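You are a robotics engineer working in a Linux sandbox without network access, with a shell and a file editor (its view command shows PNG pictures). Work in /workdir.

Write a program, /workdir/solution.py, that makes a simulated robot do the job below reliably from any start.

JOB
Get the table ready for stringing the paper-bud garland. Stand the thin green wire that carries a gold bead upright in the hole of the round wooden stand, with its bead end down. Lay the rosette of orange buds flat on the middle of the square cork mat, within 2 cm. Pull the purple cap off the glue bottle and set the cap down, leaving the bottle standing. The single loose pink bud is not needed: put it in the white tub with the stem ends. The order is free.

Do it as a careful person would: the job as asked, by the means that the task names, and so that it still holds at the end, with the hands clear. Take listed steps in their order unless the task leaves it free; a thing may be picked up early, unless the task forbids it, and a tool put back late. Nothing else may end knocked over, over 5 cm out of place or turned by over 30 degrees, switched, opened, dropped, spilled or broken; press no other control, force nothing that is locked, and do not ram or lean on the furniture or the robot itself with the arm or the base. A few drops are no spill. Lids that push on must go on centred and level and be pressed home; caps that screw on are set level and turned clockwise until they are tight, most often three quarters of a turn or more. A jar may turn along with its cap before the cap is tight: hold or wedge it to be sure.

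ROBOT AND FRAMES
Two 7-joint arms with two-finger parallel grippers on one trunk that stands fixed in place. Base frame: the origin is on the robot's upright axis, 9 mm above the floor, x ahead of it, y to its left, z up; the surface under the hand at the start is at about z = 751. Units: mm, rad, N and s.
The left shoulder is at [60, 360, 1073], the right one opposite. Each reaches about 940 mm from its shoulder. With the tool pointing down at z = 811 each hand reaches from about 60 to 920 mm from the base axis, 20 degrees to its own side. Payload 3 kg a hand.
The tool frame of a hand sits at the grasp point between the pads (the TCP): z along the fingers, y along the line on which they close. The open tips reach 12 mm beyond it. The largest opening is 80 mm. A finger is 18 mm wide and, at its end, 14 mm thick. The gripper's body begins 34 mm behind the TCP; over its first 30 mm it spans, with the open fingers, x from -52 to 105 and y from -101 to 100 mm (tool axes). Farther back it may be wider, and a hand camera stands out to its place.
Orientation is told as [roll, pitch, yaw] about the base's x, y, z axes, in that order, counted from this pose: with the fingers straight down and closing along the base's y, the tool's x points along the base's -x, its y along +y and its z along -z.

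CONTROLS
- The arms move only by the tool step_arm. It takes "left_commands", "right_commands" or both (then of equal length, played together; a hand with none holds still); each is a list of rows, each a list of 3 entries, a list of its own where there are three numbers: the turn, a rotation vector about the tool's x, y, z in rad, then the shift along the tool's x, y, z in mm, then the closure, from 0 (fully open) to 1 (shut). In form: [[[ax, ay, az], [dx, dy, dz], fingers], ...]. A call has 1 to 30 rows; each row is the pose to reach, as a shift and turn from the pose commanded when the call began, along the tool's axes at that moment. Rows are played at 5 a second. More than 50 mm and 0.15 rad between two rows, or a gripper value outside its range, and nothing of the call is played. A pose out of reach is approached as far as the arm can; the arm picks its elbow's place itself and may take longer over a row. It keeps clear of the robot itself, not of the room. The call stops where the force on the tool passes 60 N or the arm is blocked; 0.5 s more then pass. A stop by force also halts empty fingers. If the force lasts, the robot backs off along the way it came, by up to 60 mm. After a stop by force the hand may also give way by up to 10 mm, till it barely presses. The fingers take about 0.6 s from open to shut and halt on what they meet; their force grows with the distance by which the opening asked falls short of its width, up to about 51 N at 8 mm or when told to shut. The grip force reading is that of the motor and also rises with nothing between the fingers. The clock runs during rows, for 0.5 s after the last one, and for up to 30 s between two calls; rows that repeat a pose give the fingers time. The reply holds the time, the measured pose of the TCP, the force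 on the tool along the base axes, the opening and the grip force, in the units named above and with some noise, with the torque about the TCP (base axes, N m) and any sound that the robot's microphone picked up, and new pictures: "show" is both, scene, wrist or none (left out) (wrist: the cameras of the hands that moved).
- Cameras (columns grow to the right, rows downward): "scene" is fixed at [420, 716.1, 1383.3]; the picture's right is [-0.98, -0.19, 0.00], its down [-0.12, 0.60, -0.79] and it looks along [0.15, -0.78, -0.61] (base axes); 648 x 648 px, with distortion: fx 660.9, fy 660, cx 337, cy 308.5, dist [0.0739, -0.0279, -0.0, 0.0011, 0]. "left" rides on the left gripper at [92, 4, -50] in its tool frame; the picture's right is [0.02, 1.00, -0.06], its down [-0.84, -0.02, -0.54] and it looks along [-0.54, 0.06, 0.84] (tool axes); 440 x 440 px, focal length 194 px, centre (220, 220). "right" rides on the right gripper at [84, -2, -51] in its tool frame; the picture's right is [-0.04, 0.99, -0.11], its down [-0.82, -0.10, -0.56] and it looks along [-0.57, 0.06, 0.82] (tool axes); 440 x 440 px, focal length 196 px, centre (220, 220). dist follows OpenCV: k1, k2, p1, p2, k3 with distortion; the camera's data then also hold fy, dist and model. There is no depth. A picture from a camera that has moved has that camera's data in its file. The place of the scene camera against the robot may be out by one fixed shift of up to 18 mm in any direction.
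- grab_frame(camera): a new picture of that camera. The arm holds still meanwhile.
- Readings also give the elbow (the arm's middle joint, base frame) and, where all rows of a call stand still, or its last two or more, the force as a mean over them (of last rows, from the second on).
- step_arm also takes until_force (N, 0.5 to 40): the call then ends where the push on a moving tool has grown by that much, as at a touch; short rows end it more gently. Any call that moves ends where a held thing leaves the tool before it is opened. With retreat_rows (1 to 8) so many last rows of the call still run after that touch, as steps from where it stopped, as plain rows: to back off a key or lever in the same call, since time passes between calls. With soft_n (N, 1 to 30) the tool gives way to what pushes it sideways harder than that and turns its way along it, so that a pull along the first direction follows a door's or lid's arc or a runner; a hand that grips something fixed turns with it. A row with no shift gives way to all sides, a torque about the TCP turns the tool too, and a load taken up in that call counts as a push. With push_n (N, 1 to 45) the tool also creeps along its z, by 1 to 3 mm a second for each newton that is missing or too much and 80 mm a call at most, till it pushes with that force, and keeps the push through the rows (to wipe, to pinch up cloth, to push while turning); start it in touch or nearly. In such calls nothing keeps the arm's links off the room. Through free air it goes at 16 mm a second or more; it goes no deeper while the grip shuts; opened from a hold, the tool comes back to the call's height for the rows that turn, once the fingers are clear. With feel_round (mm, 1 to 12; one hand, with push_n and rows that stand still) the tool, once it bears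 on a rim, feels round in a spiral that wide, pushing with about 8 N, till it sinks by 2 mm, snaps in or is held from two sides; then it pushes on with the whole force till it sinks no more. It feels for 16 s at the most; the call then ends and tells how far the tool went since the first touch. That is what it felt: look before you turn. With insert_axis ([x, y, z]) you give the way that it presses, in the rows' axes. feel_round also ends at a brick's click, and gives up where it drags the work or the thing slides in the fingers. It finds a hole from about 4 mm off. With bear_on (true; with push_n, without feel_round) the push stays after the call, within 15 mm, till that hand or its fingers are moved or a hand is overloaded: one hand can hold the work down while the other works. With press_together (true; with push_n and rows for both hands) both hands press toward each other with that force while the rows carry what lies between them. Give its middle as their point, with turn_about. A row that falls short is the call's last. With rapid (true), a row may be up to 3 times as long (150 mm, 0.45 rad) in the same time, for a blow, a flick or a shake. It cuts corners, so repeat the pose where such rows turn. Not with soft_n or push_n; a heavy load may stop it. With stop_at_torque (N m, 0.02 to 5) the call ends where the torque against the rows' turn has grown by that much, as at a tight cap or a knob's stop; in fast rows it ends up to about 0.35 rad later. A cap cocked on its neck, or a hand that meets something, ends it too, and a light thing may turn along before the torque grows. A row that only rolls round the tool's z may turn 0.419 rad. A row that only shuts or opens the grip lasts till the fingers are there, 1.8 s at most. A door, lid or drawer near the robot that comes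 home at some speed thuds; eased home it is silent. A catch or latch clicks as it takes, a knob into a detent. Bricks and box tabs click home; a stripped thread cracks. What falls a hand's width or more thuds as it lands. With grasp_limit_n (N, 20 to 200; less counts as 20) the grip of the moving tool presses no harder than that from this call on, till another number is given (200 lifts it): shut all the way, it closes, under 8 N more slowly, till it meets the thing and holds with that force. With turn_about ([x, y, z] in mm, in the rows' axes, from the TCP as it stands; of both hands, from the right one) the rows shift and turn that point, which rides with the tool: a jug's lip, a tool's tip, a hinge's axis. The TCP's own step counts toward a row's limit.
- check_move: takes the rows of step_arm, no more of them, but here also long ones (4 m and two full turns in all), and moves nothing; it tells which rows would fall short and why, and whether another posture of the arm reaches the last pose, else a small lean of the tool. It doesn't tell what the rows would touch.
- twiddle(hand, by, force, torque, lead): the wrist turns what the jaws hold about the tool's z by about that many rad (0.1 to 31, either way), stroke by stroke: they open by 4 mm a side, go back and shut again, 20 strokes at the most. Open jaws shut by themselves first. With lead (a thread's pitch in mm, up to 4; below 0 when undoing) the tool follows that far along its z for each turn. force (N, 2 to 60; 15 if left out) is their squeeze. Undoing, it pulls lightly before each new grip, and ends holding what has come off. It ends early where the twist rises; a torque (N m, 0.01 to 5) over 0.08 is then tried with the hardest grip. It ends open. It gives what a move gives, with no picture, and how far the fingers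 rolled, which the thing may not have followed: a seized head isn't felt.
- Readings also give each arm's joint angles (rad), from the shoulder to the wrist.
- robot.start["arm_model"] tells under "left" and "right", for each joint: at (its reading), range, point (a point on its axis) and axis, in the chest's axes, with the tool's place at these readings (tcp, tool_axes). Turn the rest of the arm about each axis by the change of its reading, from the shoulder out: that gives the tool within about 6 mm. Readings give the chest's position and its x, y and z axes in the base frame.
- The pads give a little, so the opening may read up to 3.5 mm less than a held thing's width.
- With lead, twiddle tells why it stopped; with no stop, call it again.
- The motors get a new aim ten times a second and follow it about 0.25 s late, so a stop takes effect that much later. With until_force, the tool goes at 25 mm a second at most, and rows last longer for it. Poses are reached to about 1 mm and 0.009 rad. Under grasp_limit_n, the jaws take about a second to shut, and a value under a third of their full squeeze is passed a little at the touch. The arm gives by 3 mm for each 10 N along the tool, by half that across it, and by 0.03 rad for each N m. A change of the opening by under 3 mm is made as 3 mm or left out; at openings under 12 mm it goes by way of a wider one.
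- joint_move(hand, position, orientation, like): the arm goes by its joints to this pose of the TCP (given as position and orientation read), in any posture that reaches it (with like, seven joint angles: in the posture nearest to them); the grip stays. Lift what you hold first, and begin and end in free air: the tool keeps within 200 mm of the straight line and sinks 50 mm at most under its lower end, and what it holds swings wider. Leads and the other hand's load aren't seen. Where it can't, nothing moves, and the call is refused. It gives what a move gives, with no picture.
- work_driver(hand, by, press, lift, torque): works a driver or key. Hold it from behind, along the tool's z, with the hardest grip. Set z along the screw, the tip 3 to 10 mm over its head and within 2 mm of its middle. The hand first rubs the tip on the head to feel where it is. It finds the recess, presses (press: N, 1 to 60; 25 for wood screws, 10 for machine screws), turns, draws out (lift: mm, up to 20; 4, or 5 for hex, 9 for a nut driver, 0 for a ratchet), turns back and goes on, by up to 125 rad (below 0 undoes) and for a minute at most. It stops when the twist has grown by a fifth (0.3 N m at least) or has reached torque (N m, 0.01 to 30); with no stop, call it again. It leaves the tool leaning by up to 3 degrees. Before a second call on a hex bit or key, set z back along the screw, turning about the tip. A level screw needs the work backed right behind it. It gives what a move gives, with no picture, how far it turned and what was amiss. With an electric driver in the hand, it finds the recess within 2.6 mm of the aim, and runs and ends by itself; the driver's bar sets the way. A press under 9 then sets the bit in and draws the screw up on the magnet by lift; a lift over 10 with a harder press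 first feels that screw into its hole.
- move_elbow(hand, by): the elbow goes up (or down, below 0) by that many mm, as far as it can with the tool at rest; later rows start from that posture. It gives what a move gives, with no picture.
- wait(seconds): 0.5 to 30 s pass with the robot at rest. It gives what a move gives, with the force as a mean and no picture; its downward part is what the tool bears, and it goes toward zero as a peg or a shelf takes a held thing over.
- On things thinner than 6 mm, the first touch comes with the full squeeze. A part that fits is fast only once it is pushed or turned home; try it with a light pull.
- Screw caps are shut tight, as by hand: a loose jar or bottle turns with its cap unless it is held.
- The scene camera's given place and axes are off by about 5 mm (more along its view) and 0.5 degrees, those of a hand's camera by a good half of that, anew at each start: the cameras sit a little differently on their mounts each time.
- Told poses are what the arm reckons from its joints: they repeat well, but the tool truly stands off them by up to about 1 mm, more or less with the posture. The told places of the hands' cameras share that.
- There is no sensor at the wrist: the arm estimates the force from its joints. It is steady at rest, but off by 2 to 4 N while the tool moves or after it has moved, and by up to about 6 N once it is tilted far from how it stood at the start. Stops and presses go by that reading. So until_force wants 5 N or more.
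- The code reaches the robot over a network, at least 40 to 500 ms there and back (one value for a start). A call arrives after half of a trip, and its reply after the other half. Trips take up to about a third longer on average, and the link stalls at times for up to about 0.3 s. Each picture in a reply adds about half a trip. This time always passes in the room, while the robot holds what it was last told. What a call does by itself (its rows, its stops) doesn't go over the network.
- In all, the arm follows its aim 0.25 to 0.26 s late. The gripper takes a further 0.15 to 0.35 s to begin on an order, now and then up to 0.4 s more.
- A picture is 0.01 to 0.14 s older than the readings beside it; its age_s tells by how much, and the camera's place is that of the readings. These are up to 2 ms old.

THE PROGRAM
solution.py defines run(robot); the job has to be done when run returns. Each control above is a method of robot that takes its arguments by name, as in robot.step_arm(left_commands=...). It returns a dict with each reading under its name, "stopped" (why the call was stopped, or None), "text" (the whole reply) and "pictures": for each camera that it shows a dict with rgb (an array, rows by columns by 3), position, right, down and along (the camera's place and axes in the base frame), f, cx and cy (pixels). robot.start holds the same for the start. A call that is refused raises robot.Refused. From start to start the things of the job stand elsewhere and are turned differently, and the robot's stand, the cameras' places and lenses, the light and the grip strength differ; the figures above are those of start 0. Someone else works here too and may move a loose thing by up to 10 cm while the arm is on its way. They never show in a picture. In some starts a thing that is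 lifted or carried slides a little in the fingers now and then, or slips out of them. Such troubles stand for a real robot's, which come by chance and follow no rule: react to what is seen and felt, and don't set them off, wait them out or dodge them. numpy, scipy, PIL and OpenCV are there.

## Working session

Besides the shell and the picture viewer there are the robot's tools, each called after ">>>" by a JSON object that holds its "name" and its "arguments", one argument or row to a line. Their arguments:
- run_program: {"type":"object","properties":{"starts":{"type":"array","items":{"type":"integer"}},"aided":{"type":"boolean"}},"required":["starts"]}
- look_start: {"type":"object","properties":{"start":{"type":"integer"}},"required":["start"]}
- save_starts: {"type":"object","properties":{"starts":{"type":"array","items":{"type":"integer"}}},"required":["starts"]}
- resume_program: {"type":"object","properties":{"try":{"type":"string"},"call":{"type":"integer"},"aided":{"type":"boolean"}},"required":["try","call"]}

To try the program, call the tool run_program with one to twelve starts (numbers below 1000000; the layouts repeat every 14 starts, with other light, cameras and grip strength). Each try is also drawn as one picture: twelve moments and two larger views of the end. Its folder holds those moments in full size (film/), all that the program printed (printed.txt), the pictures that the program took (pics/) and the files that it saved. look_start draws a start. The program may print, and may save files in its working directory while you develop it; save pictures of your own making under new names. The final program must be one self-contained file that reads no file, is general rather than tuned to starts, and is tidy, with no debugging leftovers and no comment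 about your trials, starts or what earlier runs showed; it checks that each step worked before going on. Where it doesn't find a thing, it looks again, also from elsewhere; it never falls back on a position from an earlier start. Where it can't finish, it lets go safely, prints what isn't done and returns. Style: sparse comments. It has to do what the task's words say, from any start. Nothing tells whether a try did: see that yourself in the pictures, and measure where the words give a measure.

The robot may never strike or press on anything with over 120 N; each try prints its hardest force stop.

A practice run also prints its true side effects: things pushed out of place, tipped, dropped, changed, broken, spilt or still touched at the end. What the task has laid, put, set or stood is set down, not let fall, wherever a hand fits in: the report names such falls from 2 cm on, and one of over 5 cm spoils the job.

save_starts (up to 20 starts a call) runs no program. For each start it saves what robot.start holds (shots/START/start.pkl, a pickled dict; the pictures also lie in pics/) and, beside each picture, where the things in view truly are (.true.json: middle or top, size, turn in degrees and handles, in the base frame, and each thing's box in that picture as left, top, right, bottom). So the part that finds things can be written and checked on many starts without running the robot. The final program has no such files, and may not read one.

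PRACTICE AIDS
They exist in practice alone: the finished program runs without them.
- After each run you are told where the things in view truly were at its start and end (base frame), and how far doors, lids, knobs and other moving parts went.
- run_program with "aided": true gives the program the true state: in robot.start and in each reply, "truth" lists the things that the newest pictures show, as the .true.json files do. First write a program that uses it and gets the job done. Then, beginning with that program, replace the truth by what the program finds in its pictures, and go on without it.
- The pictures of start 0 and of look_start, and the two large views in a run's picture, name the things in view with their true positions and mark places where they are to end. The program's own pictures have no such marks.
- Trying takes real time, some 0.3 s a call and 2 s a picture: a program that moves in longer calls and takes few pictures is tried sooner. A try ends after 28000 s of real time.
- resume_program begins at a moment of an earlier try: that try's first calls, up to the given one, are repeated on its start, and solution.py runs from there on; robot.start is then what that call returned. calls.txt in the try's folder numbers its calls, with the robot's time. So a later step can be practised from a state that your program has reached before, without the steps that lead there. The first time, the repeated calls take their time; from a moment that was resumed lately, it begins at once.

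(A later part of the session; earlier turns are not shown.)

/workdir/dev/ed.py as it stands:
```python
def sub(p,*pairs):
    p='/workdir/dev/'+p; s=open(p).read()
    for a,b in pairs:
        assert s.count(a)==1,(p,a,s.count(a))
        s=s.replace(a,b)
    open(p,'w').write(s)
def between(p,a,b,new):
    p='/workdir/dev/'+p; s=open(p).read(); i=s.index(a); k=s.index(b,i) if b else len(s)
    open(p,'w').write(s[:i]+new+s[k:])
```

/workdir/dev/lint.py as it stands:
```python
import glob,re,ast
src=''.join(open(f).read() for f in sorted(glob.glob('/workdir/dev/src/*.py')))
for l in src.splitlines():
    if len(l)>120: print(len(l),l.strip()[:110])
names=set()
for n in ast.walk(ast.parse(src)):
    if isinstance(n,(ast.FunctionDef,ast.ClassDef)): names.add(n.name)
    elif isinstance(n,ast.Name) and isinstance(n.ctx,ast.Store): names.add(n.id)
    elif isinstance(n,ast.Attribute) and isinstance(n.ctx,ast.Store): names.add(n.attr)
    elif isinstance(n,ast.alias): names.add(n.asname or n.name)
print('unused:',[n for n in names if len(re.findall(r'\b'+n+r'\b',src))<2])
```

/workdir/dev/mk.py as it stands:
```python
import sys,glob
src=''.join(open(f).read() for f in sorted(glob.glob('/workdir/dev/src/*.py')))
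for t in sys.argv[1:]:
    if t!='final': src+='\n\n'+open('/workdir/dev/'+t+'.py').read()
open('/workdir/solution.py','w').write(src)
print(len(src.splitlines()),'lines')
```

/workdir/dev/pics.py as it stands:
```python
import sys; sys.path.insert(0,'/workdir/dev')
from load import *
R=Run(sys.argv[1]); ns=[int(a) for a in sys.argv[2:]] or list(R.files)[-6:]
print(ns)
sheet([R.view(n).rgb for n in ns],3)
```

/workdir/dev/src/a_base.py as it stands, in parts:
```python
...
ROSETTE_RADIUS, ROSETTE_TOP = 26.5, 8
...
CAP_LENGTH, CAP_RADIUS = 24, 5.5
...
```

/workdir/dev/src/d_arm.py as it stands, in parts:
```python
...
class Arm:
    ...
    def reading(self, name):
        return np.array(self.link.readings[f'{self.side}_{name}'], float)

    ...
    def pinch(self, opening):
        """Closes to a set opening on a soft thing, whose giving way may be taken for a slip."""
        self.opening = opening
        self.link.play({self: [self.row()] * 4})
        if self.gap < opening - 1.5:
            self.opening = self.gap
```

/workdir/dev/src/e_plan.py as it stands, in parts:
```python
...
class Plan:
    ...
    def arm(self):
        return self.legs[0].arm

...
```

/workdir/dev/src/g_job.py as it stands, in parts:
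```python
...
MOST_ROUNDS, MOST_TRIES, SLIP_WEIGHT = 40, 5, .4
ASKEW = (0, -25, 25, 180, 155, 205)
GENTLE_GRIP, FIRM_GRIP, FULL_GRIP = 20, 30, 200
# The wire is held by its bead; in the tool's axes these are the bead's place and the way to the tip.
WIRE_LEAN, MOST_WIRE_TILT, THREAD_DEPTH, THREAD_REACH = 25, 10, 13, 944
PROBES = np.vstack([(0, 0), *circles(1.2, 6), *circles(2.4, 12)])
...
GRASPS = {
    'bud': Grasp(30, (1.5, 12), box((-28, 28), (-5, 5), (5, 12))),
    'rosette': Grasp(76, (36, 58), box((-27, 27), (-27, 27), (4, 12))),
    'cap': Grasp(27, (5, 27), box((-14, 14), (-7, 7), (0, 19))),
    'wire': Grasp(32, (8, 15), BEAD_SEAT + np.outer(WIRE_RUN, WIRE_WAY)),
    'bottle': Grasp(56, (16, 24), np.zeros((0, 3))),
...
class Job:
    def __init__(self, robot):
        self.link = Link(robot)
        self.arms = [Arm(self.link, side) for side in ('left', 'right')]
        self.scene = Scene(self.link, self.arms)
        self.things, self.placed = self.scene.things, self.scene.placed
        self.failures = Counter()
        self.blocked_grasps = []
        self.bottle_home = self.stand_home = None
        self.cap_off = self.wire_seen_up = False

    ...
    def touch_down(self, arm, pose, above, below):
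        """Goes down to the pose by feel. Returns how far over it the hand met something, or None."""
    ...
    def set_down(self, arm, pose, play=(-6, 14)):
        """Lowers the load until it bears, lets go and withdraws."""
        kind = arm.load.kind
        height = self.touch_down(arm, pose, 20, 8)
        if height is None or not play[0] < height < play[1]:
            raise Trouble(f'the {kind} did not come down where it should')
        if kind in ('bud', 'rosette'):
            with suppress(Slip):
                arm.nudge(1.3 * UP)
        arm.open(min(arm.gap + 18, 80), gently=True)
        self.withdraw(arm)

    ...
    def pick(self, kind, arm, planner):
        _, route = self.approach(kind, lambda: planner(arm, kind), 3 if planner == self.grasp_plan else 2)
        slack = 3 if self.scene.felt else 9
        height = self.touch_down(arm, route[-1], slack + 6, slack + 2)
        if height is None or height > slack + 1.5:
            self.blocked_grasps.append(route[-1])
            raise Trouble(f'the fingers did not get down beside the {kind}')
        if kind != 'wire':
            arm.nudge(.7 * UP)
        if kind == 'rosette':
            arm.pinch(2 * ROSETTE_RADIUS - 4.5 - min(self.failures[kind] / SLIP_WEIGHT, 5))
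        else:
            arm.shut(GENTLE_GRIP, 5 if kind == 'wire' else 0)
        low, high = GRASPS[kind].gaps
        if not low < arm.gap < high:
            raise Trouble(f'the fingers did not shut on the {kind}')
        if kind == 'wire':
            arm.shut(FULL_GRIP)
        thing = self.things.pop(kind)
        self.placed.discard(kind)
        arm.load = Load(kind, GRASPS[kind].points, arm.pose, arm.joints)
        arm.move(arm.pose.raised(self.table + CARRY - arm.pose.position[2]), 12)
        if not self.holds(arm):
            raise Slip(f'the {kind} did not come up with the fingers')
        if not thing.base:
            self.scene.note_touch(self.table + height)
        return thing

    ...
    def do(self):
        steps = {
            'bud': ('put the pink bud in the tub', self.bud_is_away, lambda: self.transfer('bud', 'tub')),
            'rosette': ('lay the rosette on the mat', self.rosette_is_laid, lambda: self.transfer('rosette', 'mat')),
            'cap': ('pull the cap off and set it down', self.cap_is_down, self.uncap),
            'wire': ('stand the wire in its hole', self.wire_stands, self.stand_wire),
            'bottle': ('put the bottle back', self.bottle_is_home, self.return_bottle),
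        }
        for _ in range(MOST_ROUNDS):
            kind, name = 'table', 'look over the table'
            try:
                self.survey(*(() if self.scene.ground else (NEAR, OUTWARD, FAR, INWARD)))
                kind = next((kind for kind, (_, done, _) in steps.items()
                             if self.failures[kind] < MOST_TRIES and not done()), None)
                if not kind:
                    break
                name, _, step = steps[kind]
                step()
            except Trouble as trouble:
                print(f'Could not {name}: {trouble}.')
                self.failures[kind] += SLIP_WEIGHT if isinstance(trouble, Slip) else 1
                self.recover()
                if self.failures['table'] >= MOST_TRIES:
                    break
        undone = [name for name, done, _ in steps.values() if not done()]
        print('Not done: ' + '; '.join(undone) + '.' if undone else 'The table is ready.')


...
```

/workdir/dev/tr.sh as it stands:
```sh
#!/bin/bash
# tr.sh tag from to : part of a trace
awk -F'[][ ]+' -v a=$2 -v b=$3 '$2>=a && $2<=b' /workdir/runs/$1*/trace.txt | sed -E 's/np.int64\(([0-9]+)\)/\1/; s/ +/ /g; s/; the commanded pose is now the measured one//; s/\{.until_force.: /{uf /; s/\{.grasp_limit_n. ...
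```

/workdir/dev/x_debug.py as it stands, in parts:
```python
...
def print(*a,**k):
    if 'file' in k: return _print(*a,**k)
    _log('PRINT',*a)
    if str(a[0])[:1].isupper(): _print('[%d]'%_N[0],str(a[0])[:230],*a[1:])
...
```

```bash
cd /workdir && Q=' &' dev/tr.sh 047_start104 105 130 200 | grep -v "truth [^c]"; echo; dev/tr.sh 047_start105 55 64 150| grep -v "truth [^r]";  dev/tr.sh 047_start105 83 89 150| grep -v "truth [^r]"
```

```text
105 r 17 [ 481.8 -136.5 941.8] gap 36.4 0.0 F [-0.6 -0.1 0.9]  q [ 0.7 -0. -0.3 2.5 0.7 0.6 -1.8] 
106 r 2 [ 482.2 -138.5 943.2] gap 36.4 0.0 F [-0.6 0.8 1.1]  q [ 0.7 -0. -0.3 2.5 0.7 0.6 -1.8] 
107 r 10 {uf 10} [ 480.9 -121.4 876.1] gap 36.4 0.0 F [-0.8 1.1 1.7]  q [ 0.7 0.2 -0.2 2.5 1. 0.5 -2. ] 
108 r 4 {gl 200} [ 480.8 -121.6 876.3] gap 9.8 36.7 F [-1.4 1.1 0.8]  q [ 0.7 0.2 -0.2 2.5 1. 0.5 -2. ] 
108 < cap_rest_plan right ('right', 17.6, 0, [0.3, 0.2, -0.0, 2.6, 1.1, 0.5, -2.4]) (0.2s)
109 r 17 [ 480.6 -121.3 907.9] gap 9.8 37.3 F [-0.7 1.4 0.7]  q [ 0.7 0.1 -0.3 2.5 0.9 0.6 -1.9] heard: pop
109 truth cap [481.0, -122.0, 902.0] -87.0 0 
111 r 6 [ 485.5 -169. 908.3] gap 9.8 37.6 F [-1.1 0.9 1.4]  q [ 0.7 0. -0.3 2.5 0.8 0.6 -2. ] 
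111 truth cap [486.0, -170.0, 902.0] -87.0 0 inhand [ 3.6 -0.4 5.3]
112 l 8 {uf 5} [ 480.4 -119.4 816.9] gap 36.5 36.3 F [ 0.6 -2.5 0.9]  q [0.4 0.8 0.3 2.1 2.2 1.1 0.2] TOUCH
112 truth cap [486.0, -169.0, 902.0] -87.0 0 inhand [ 3. -0.4 5.6]
113 l 5 [ 480.4 -119.3 816.8] gap 80.0 0.0 F [ 0.6 -2.4 0.6]  q [0.4 0.8 0.3 2.1 2.2 1.1 0.2] 
114 l 4 [476.8 -74.6 821.1] gap 80.0 0.0 F [ 1.8 -4.2 1.2]  q [0.3 0.7 0.3 2.2 2.1 1.2 0.2] 
114 truth cap [486.0, -169.0, 902.0] -86.0 0 inhand [ 3.2 -0.4 5.5]
115 l 4 [476.4 -74.2 905. ] gap 80.0 0.1 F [ 2.7 -3.6 2.7]  q [0.3 0.5 0.3 2.3 2.1 1.1 0.3] 
116 l 11 [438.5 178.7 978. ] gap 80.0 0.0 F [ 0.2 -1.9 0.7]  q [ 0. -0.1 0.1 2.6 1.2 1.1 -0.1] 
117 l 11 [ 390.6 499.9 1076.1] gap 80.0 0.1 F [ 0.7 1.5 -1.7]  q [-0.3 -0.6 -0. 2.6 -0. 1.1 -0.4] 
117 < holds right 1.0 (0.0s)
118 r 6 [ 460. -240. 814.7] gap 9.7 36.8 F [-0.6 0.8 0.1]  q [ 0.5 0.2 -0.3 2.6 1.1 0.6 -2.4] 
118 truth cap [461.0, -241.0, 809.0] -86.0 0 inhand [ 3.4 -0.9 4.7]
119 r 3 [ 460. -240.3 794. ] gap 9.1 0.1 F [-1.7 0.6 0.6]  q [ 0.5 0.3 -0.3 2.6 1.2 0.5 -2.5] stopped in row 3 (right hand): the force on the tool passed its limit at 60 N (the readings are from after
119 truth cap [460.0, -242.0, 767.0] -92.0 0 inhand [13. 0.2 23.7]
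119 PRINT Could not pull the cap off and set it down: the right hand stopped in row 3 (right hand): the force on the tool passed its limit at 60 N (the readings are from after the stop).
119 >> recover
120 wait {'seconds': 1} 
120 < holds right 1.0 (0.0s)
121 r 4 [ 459.5 -240.1 819.4] gap 0.0 29.3 F [-0.2 1.3 0.6]  q [ 0.5 0.2 -0.3 2.6 1.1 0.6 -2.4] 
122 r 2 [ 459.3 -240.5 817.7] gap 0.0 28.1 F [-0.5 1. 1.1]  q [ 0.5 0.2 -0.3 2.6 1.1 0.6 -2.4] 
123 r 3 [ 460.9 -240. 797.1] gap 0.0 28.8 F [-1.1 1.6 2.2]  q [ 0.5 0.3 -0.3 2.6 1.2 0.5 -2.5] 
124 r 30 {uf 5} [ 461.2 -239.6 793.4] gap 0.0 28.5 F [-1.4 1. 5.3]  q [ 0.5 0.3 -0.3 2.5 1.2 0.5 -2.5] TOUCH
125 r 30 {uf 5} [ 461.3 -239.6 793.4] gap 0.0 28.1 F [-1.5 0.2 1.6]  q [ 0.5 0.3 -0.3 2.5 1.2 0.5 -2.5] TOUCH
125 < touch_down right 21.0 (3.3s)
126 r 5 [ 460.5 -240.2 793.4] gap 30.0 0.1 F [-1.8 0.4 0.7]  q [ 0.5 0.3 -0.3 2.5 1.2 0.5 -2.5] 
127 r 4 [ 462.1 -258.1 834.5] gap 30.0 0.1 F [-1. 1.5 1.3]  q [ 0.5 0.2 -0.3 2.6 1. 0.6 -2.4] 
128 r 3 [ 463. -258. 904.5] gap 30.0 0.1 F [-0.9 0.1 0.3]  q [ 0.5 -0.1 -0.4 2.6 0.7 0.7 -2.1] 
128 >> survey
129 r 18 [ 389.2 -500.8 1074.1] gap 80.0 0.1 F [-0.9 0.2 -0.5]  q [-0.3 -0.6 -0.1 2.6 -0.1 1.1 -0.4] 
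130 l 9 [ 519.7 189.8 1025.1] gap 80.0 0.0 F [ 3.3 0. -0.4]  q [-0.1 0.1 0.4 2.1 0.1 1.3 0.3] 
130 r 9 [ 518.9 -190.2 1022.8] gap 80.0 0.0 F [-0.5 -0.2 0.3]  q [0. 0.1 0.3 2.1 0.1 1.3 0.3] 

55 l 2 [ 375.5 -171.7 798.3] gap 76.0 0.0 F [ 0. 0. -0.4] 
56 < locate rosette ([375.6, -171.1], -12.7, 0, 1.0) (0.0s)
57 l 2 [ 375.6 -171.3 787. ] gap 76.0 0.0 F [-0.5 -0.1 -0.8] 
58 l 15 {uf 5} [ 375.6 -170.8 777.6] gap 76.0 0.1 F [-0.9 0.5 0.2] TOUCH
58 < touch_down left -0.2 (2.9s)
59 l 2 [ 375.8 -170.9 778.6] gap 76.0 0.1 F [-0.7 0.8 0.3] 
60 l 4 [ 376. -171.1 778.9] gap 40.0 5.5 F [-1.1 1.1 2.9] stopped in row 1 (left hand): the held thing left the tool
61 l 6 [ 376.1 -171. 827.4] gap 41.8 0.1 F [-0.1 1.1 -1.1] 
62 < holds left 0.0 (0.8s)
62 PRINT Could not lay the rosette on the mat: the rosette did not come up with the fingers.
62 >> recover
63 wait {'seconds': 1} 
64 < holds left 0.0 (0.5s)
83 l 2 [ 374.8 -171. 786.5] gap 75.6 0.2 F [ 0.7 0. -0.2] 
84 l 14 {uf 5} [ 375.6 -170.8 777.6] gap 75.6 0.0 F [-0.3 0.2 0.4] TOUCH
84 < touch_down left -0.2 (3.2s)
85 l 2 [ 375.6 -170.9 777.6] gap 75.6 0.1 F [-0.3 0.2 0.3] 
86 l 4 [ 375.7 -170.9 778.4] gap 46.8 1.3 F [0. 0.2 1.8] stopped in row 2 (left hand): the held thing left the tool
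87 l 6 [ 375.8 -171. 827.8] gap 47.2 1.5 F [-0.4 -0.3 0.9] 
88 < holds left 1.0 (0.5s)
88 < laying_plan left mat ('left', 7.8, 8, [0.8, 0.7, -0.0, 1.6, 0.0, 0.8, -1.1]) (0.2s)
89 l 15 [ 560.3 -119.6 827. ] gap 47.2 1.3 F [-0.3 0. 0.1] 
```

```bash
cd /workdir && ls runs/047_start105 runs/047_start105/film; grep -l -i -E "broke" runs/*/*.txt 2>/dev/null | head; ls runs | head -40 | tr '\n' ' '; python dev/pics.py 047_start105 56 62 82 88
```

```text
runs/047_start105:
calls.txt
film
film.png
ground.pkl
pics
printed.txt
solution.py
state.pkl
trace.txt

runs/047_start105/film:
00_0s.png
01_25s.png
02_43s.png
03_64s.png
04_82s.png
05_101s.png
06_130s.png
07_158s.png
08_188s.png
09_222s.png
10_263s.png
11_300s.png
002_start0 003_start4 004_start4 005_start10 006_start0 006_start1 006_start2 006_start3 006_start5 006_start6 006_start7 007_start11 007_start12 007_start13 007_start18 007_start24 007_start8 007_start9 008_start0 008_start12 008_start18 009_start4 010_start4 011_start4 011_start5 011_start7 011_start9 012_start9 013_start9 014_start9 015_start9 016_start9 017_start5 017_start9 018_start5 018_start9 019_start5 019_start9 020_start5 020_start9 [56, 62, 82, 88]
```

View /workdir/view/a.png

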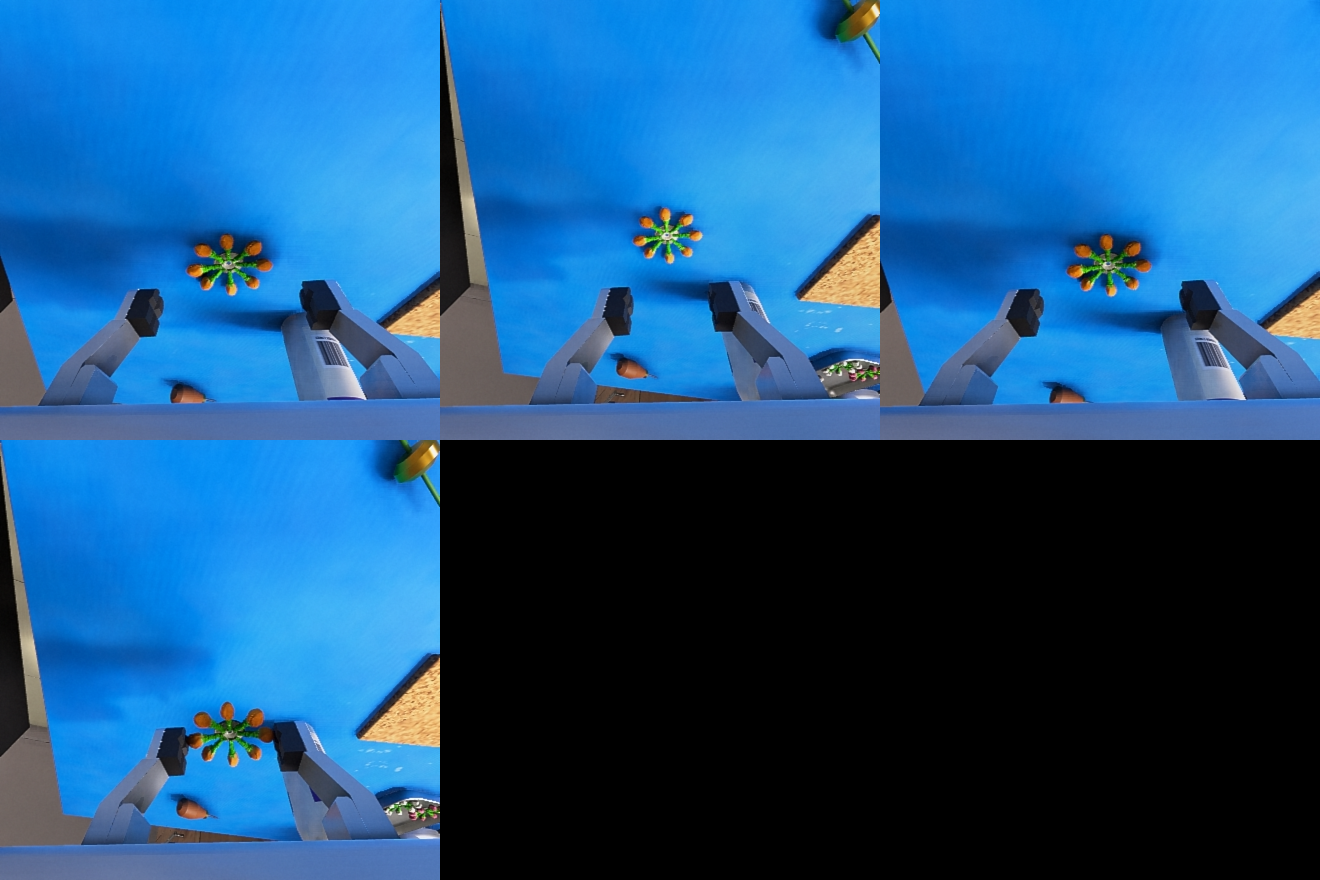

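```bash
cd /workdir && cat > /tmp/e.py <<'E'
import sys; sys.path.insert(0,'/workdir/dev')
from ed import *
sub('src/g_job.py',
("""            arm.pinch(2 * ROSETTE_RADIUS - 4.5 - min(self.failures[kind] / SLIP_WEIGHT, 5))
""","""            if arm.pinch(2 * ROSETTE_RADIUS - self.squeeze):
                self.squeeze = min(self.squeeze + 1, MOST_SQUEEZE)
"""),
("GENTLE_GRIP, FIRM_GRIP, FULL_GRIP = 20, 30, 200\n","GENTLE_GRIP, FIRM_GRIP, FULL_GRIP = 20, 30, 200\nLEAST_SQUEEZE, MOST_SQUEEZE = 4.5, 8.5\n"),
("        self.blocked_grasps = []\n","        self.blocked_grasps, self.squeeze = [], LEAST_SQUEEZE\n"),
("height = self.touch_down(arm, pose, 20, 8)","height = self.touch_down(arm, pose, CAP_LENGTH + 4, 8)"),
("""        low, high = GRASPS[kind].gaps
        return low < arm.gap < high
""","""        low, high = GRASPS[kind].gaps
        return low < arm.gap < high and arm.reading('grasp_force') > 3
"""))
sub('src/d_arm.py',
('''        """Closes to a set opening on a soft thing, whose giving way may be taken for a slip."""
''','''        """Closes on a soft thing, whose giving way may be taken for a slip; tells whether it kept to the opening."""
'''),
("""            self.opening = self.gap
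""","""            self.opening = self.gap
        return self.opening == opening
"""))
E
python /tmp/e.py && python dev/mk.py x_debug && python dev/lint.py; for d in runs/04[467]_*; do grep -B3 "< holds" $d/trace.txt | grep -oE "gap ([0-9]|1[0-9])\.[0-9] [0-9.]+" ; done | awk '$2>1.5{print $3}' | sort -n | head -8 | tr '\n' ' '
```

```text
1882 lines
unused: ['__getitem__']
17.4 18.0 18.0 18.3 18.9 19.4 19.9 20.0 
```

```bash
cd /workdir && cat > /tmp/e.py <<'E'
import sys; sys.path.insert(0,'/workdir/dev')
from ed import *
sub('src/g_job.py',("            except Trouble as trouble:\n                print(","            except (Trouble, ValueError, cv2.error) as trouble:\n                print("))
E
python /tmp/e.py && python dev/mk.py x_debug && python dev/lint.py && python dev/fake.py these 3
```

```text
1882 lines
unused: ['__getitem__']
3 OK 5s 96 calls {}
```

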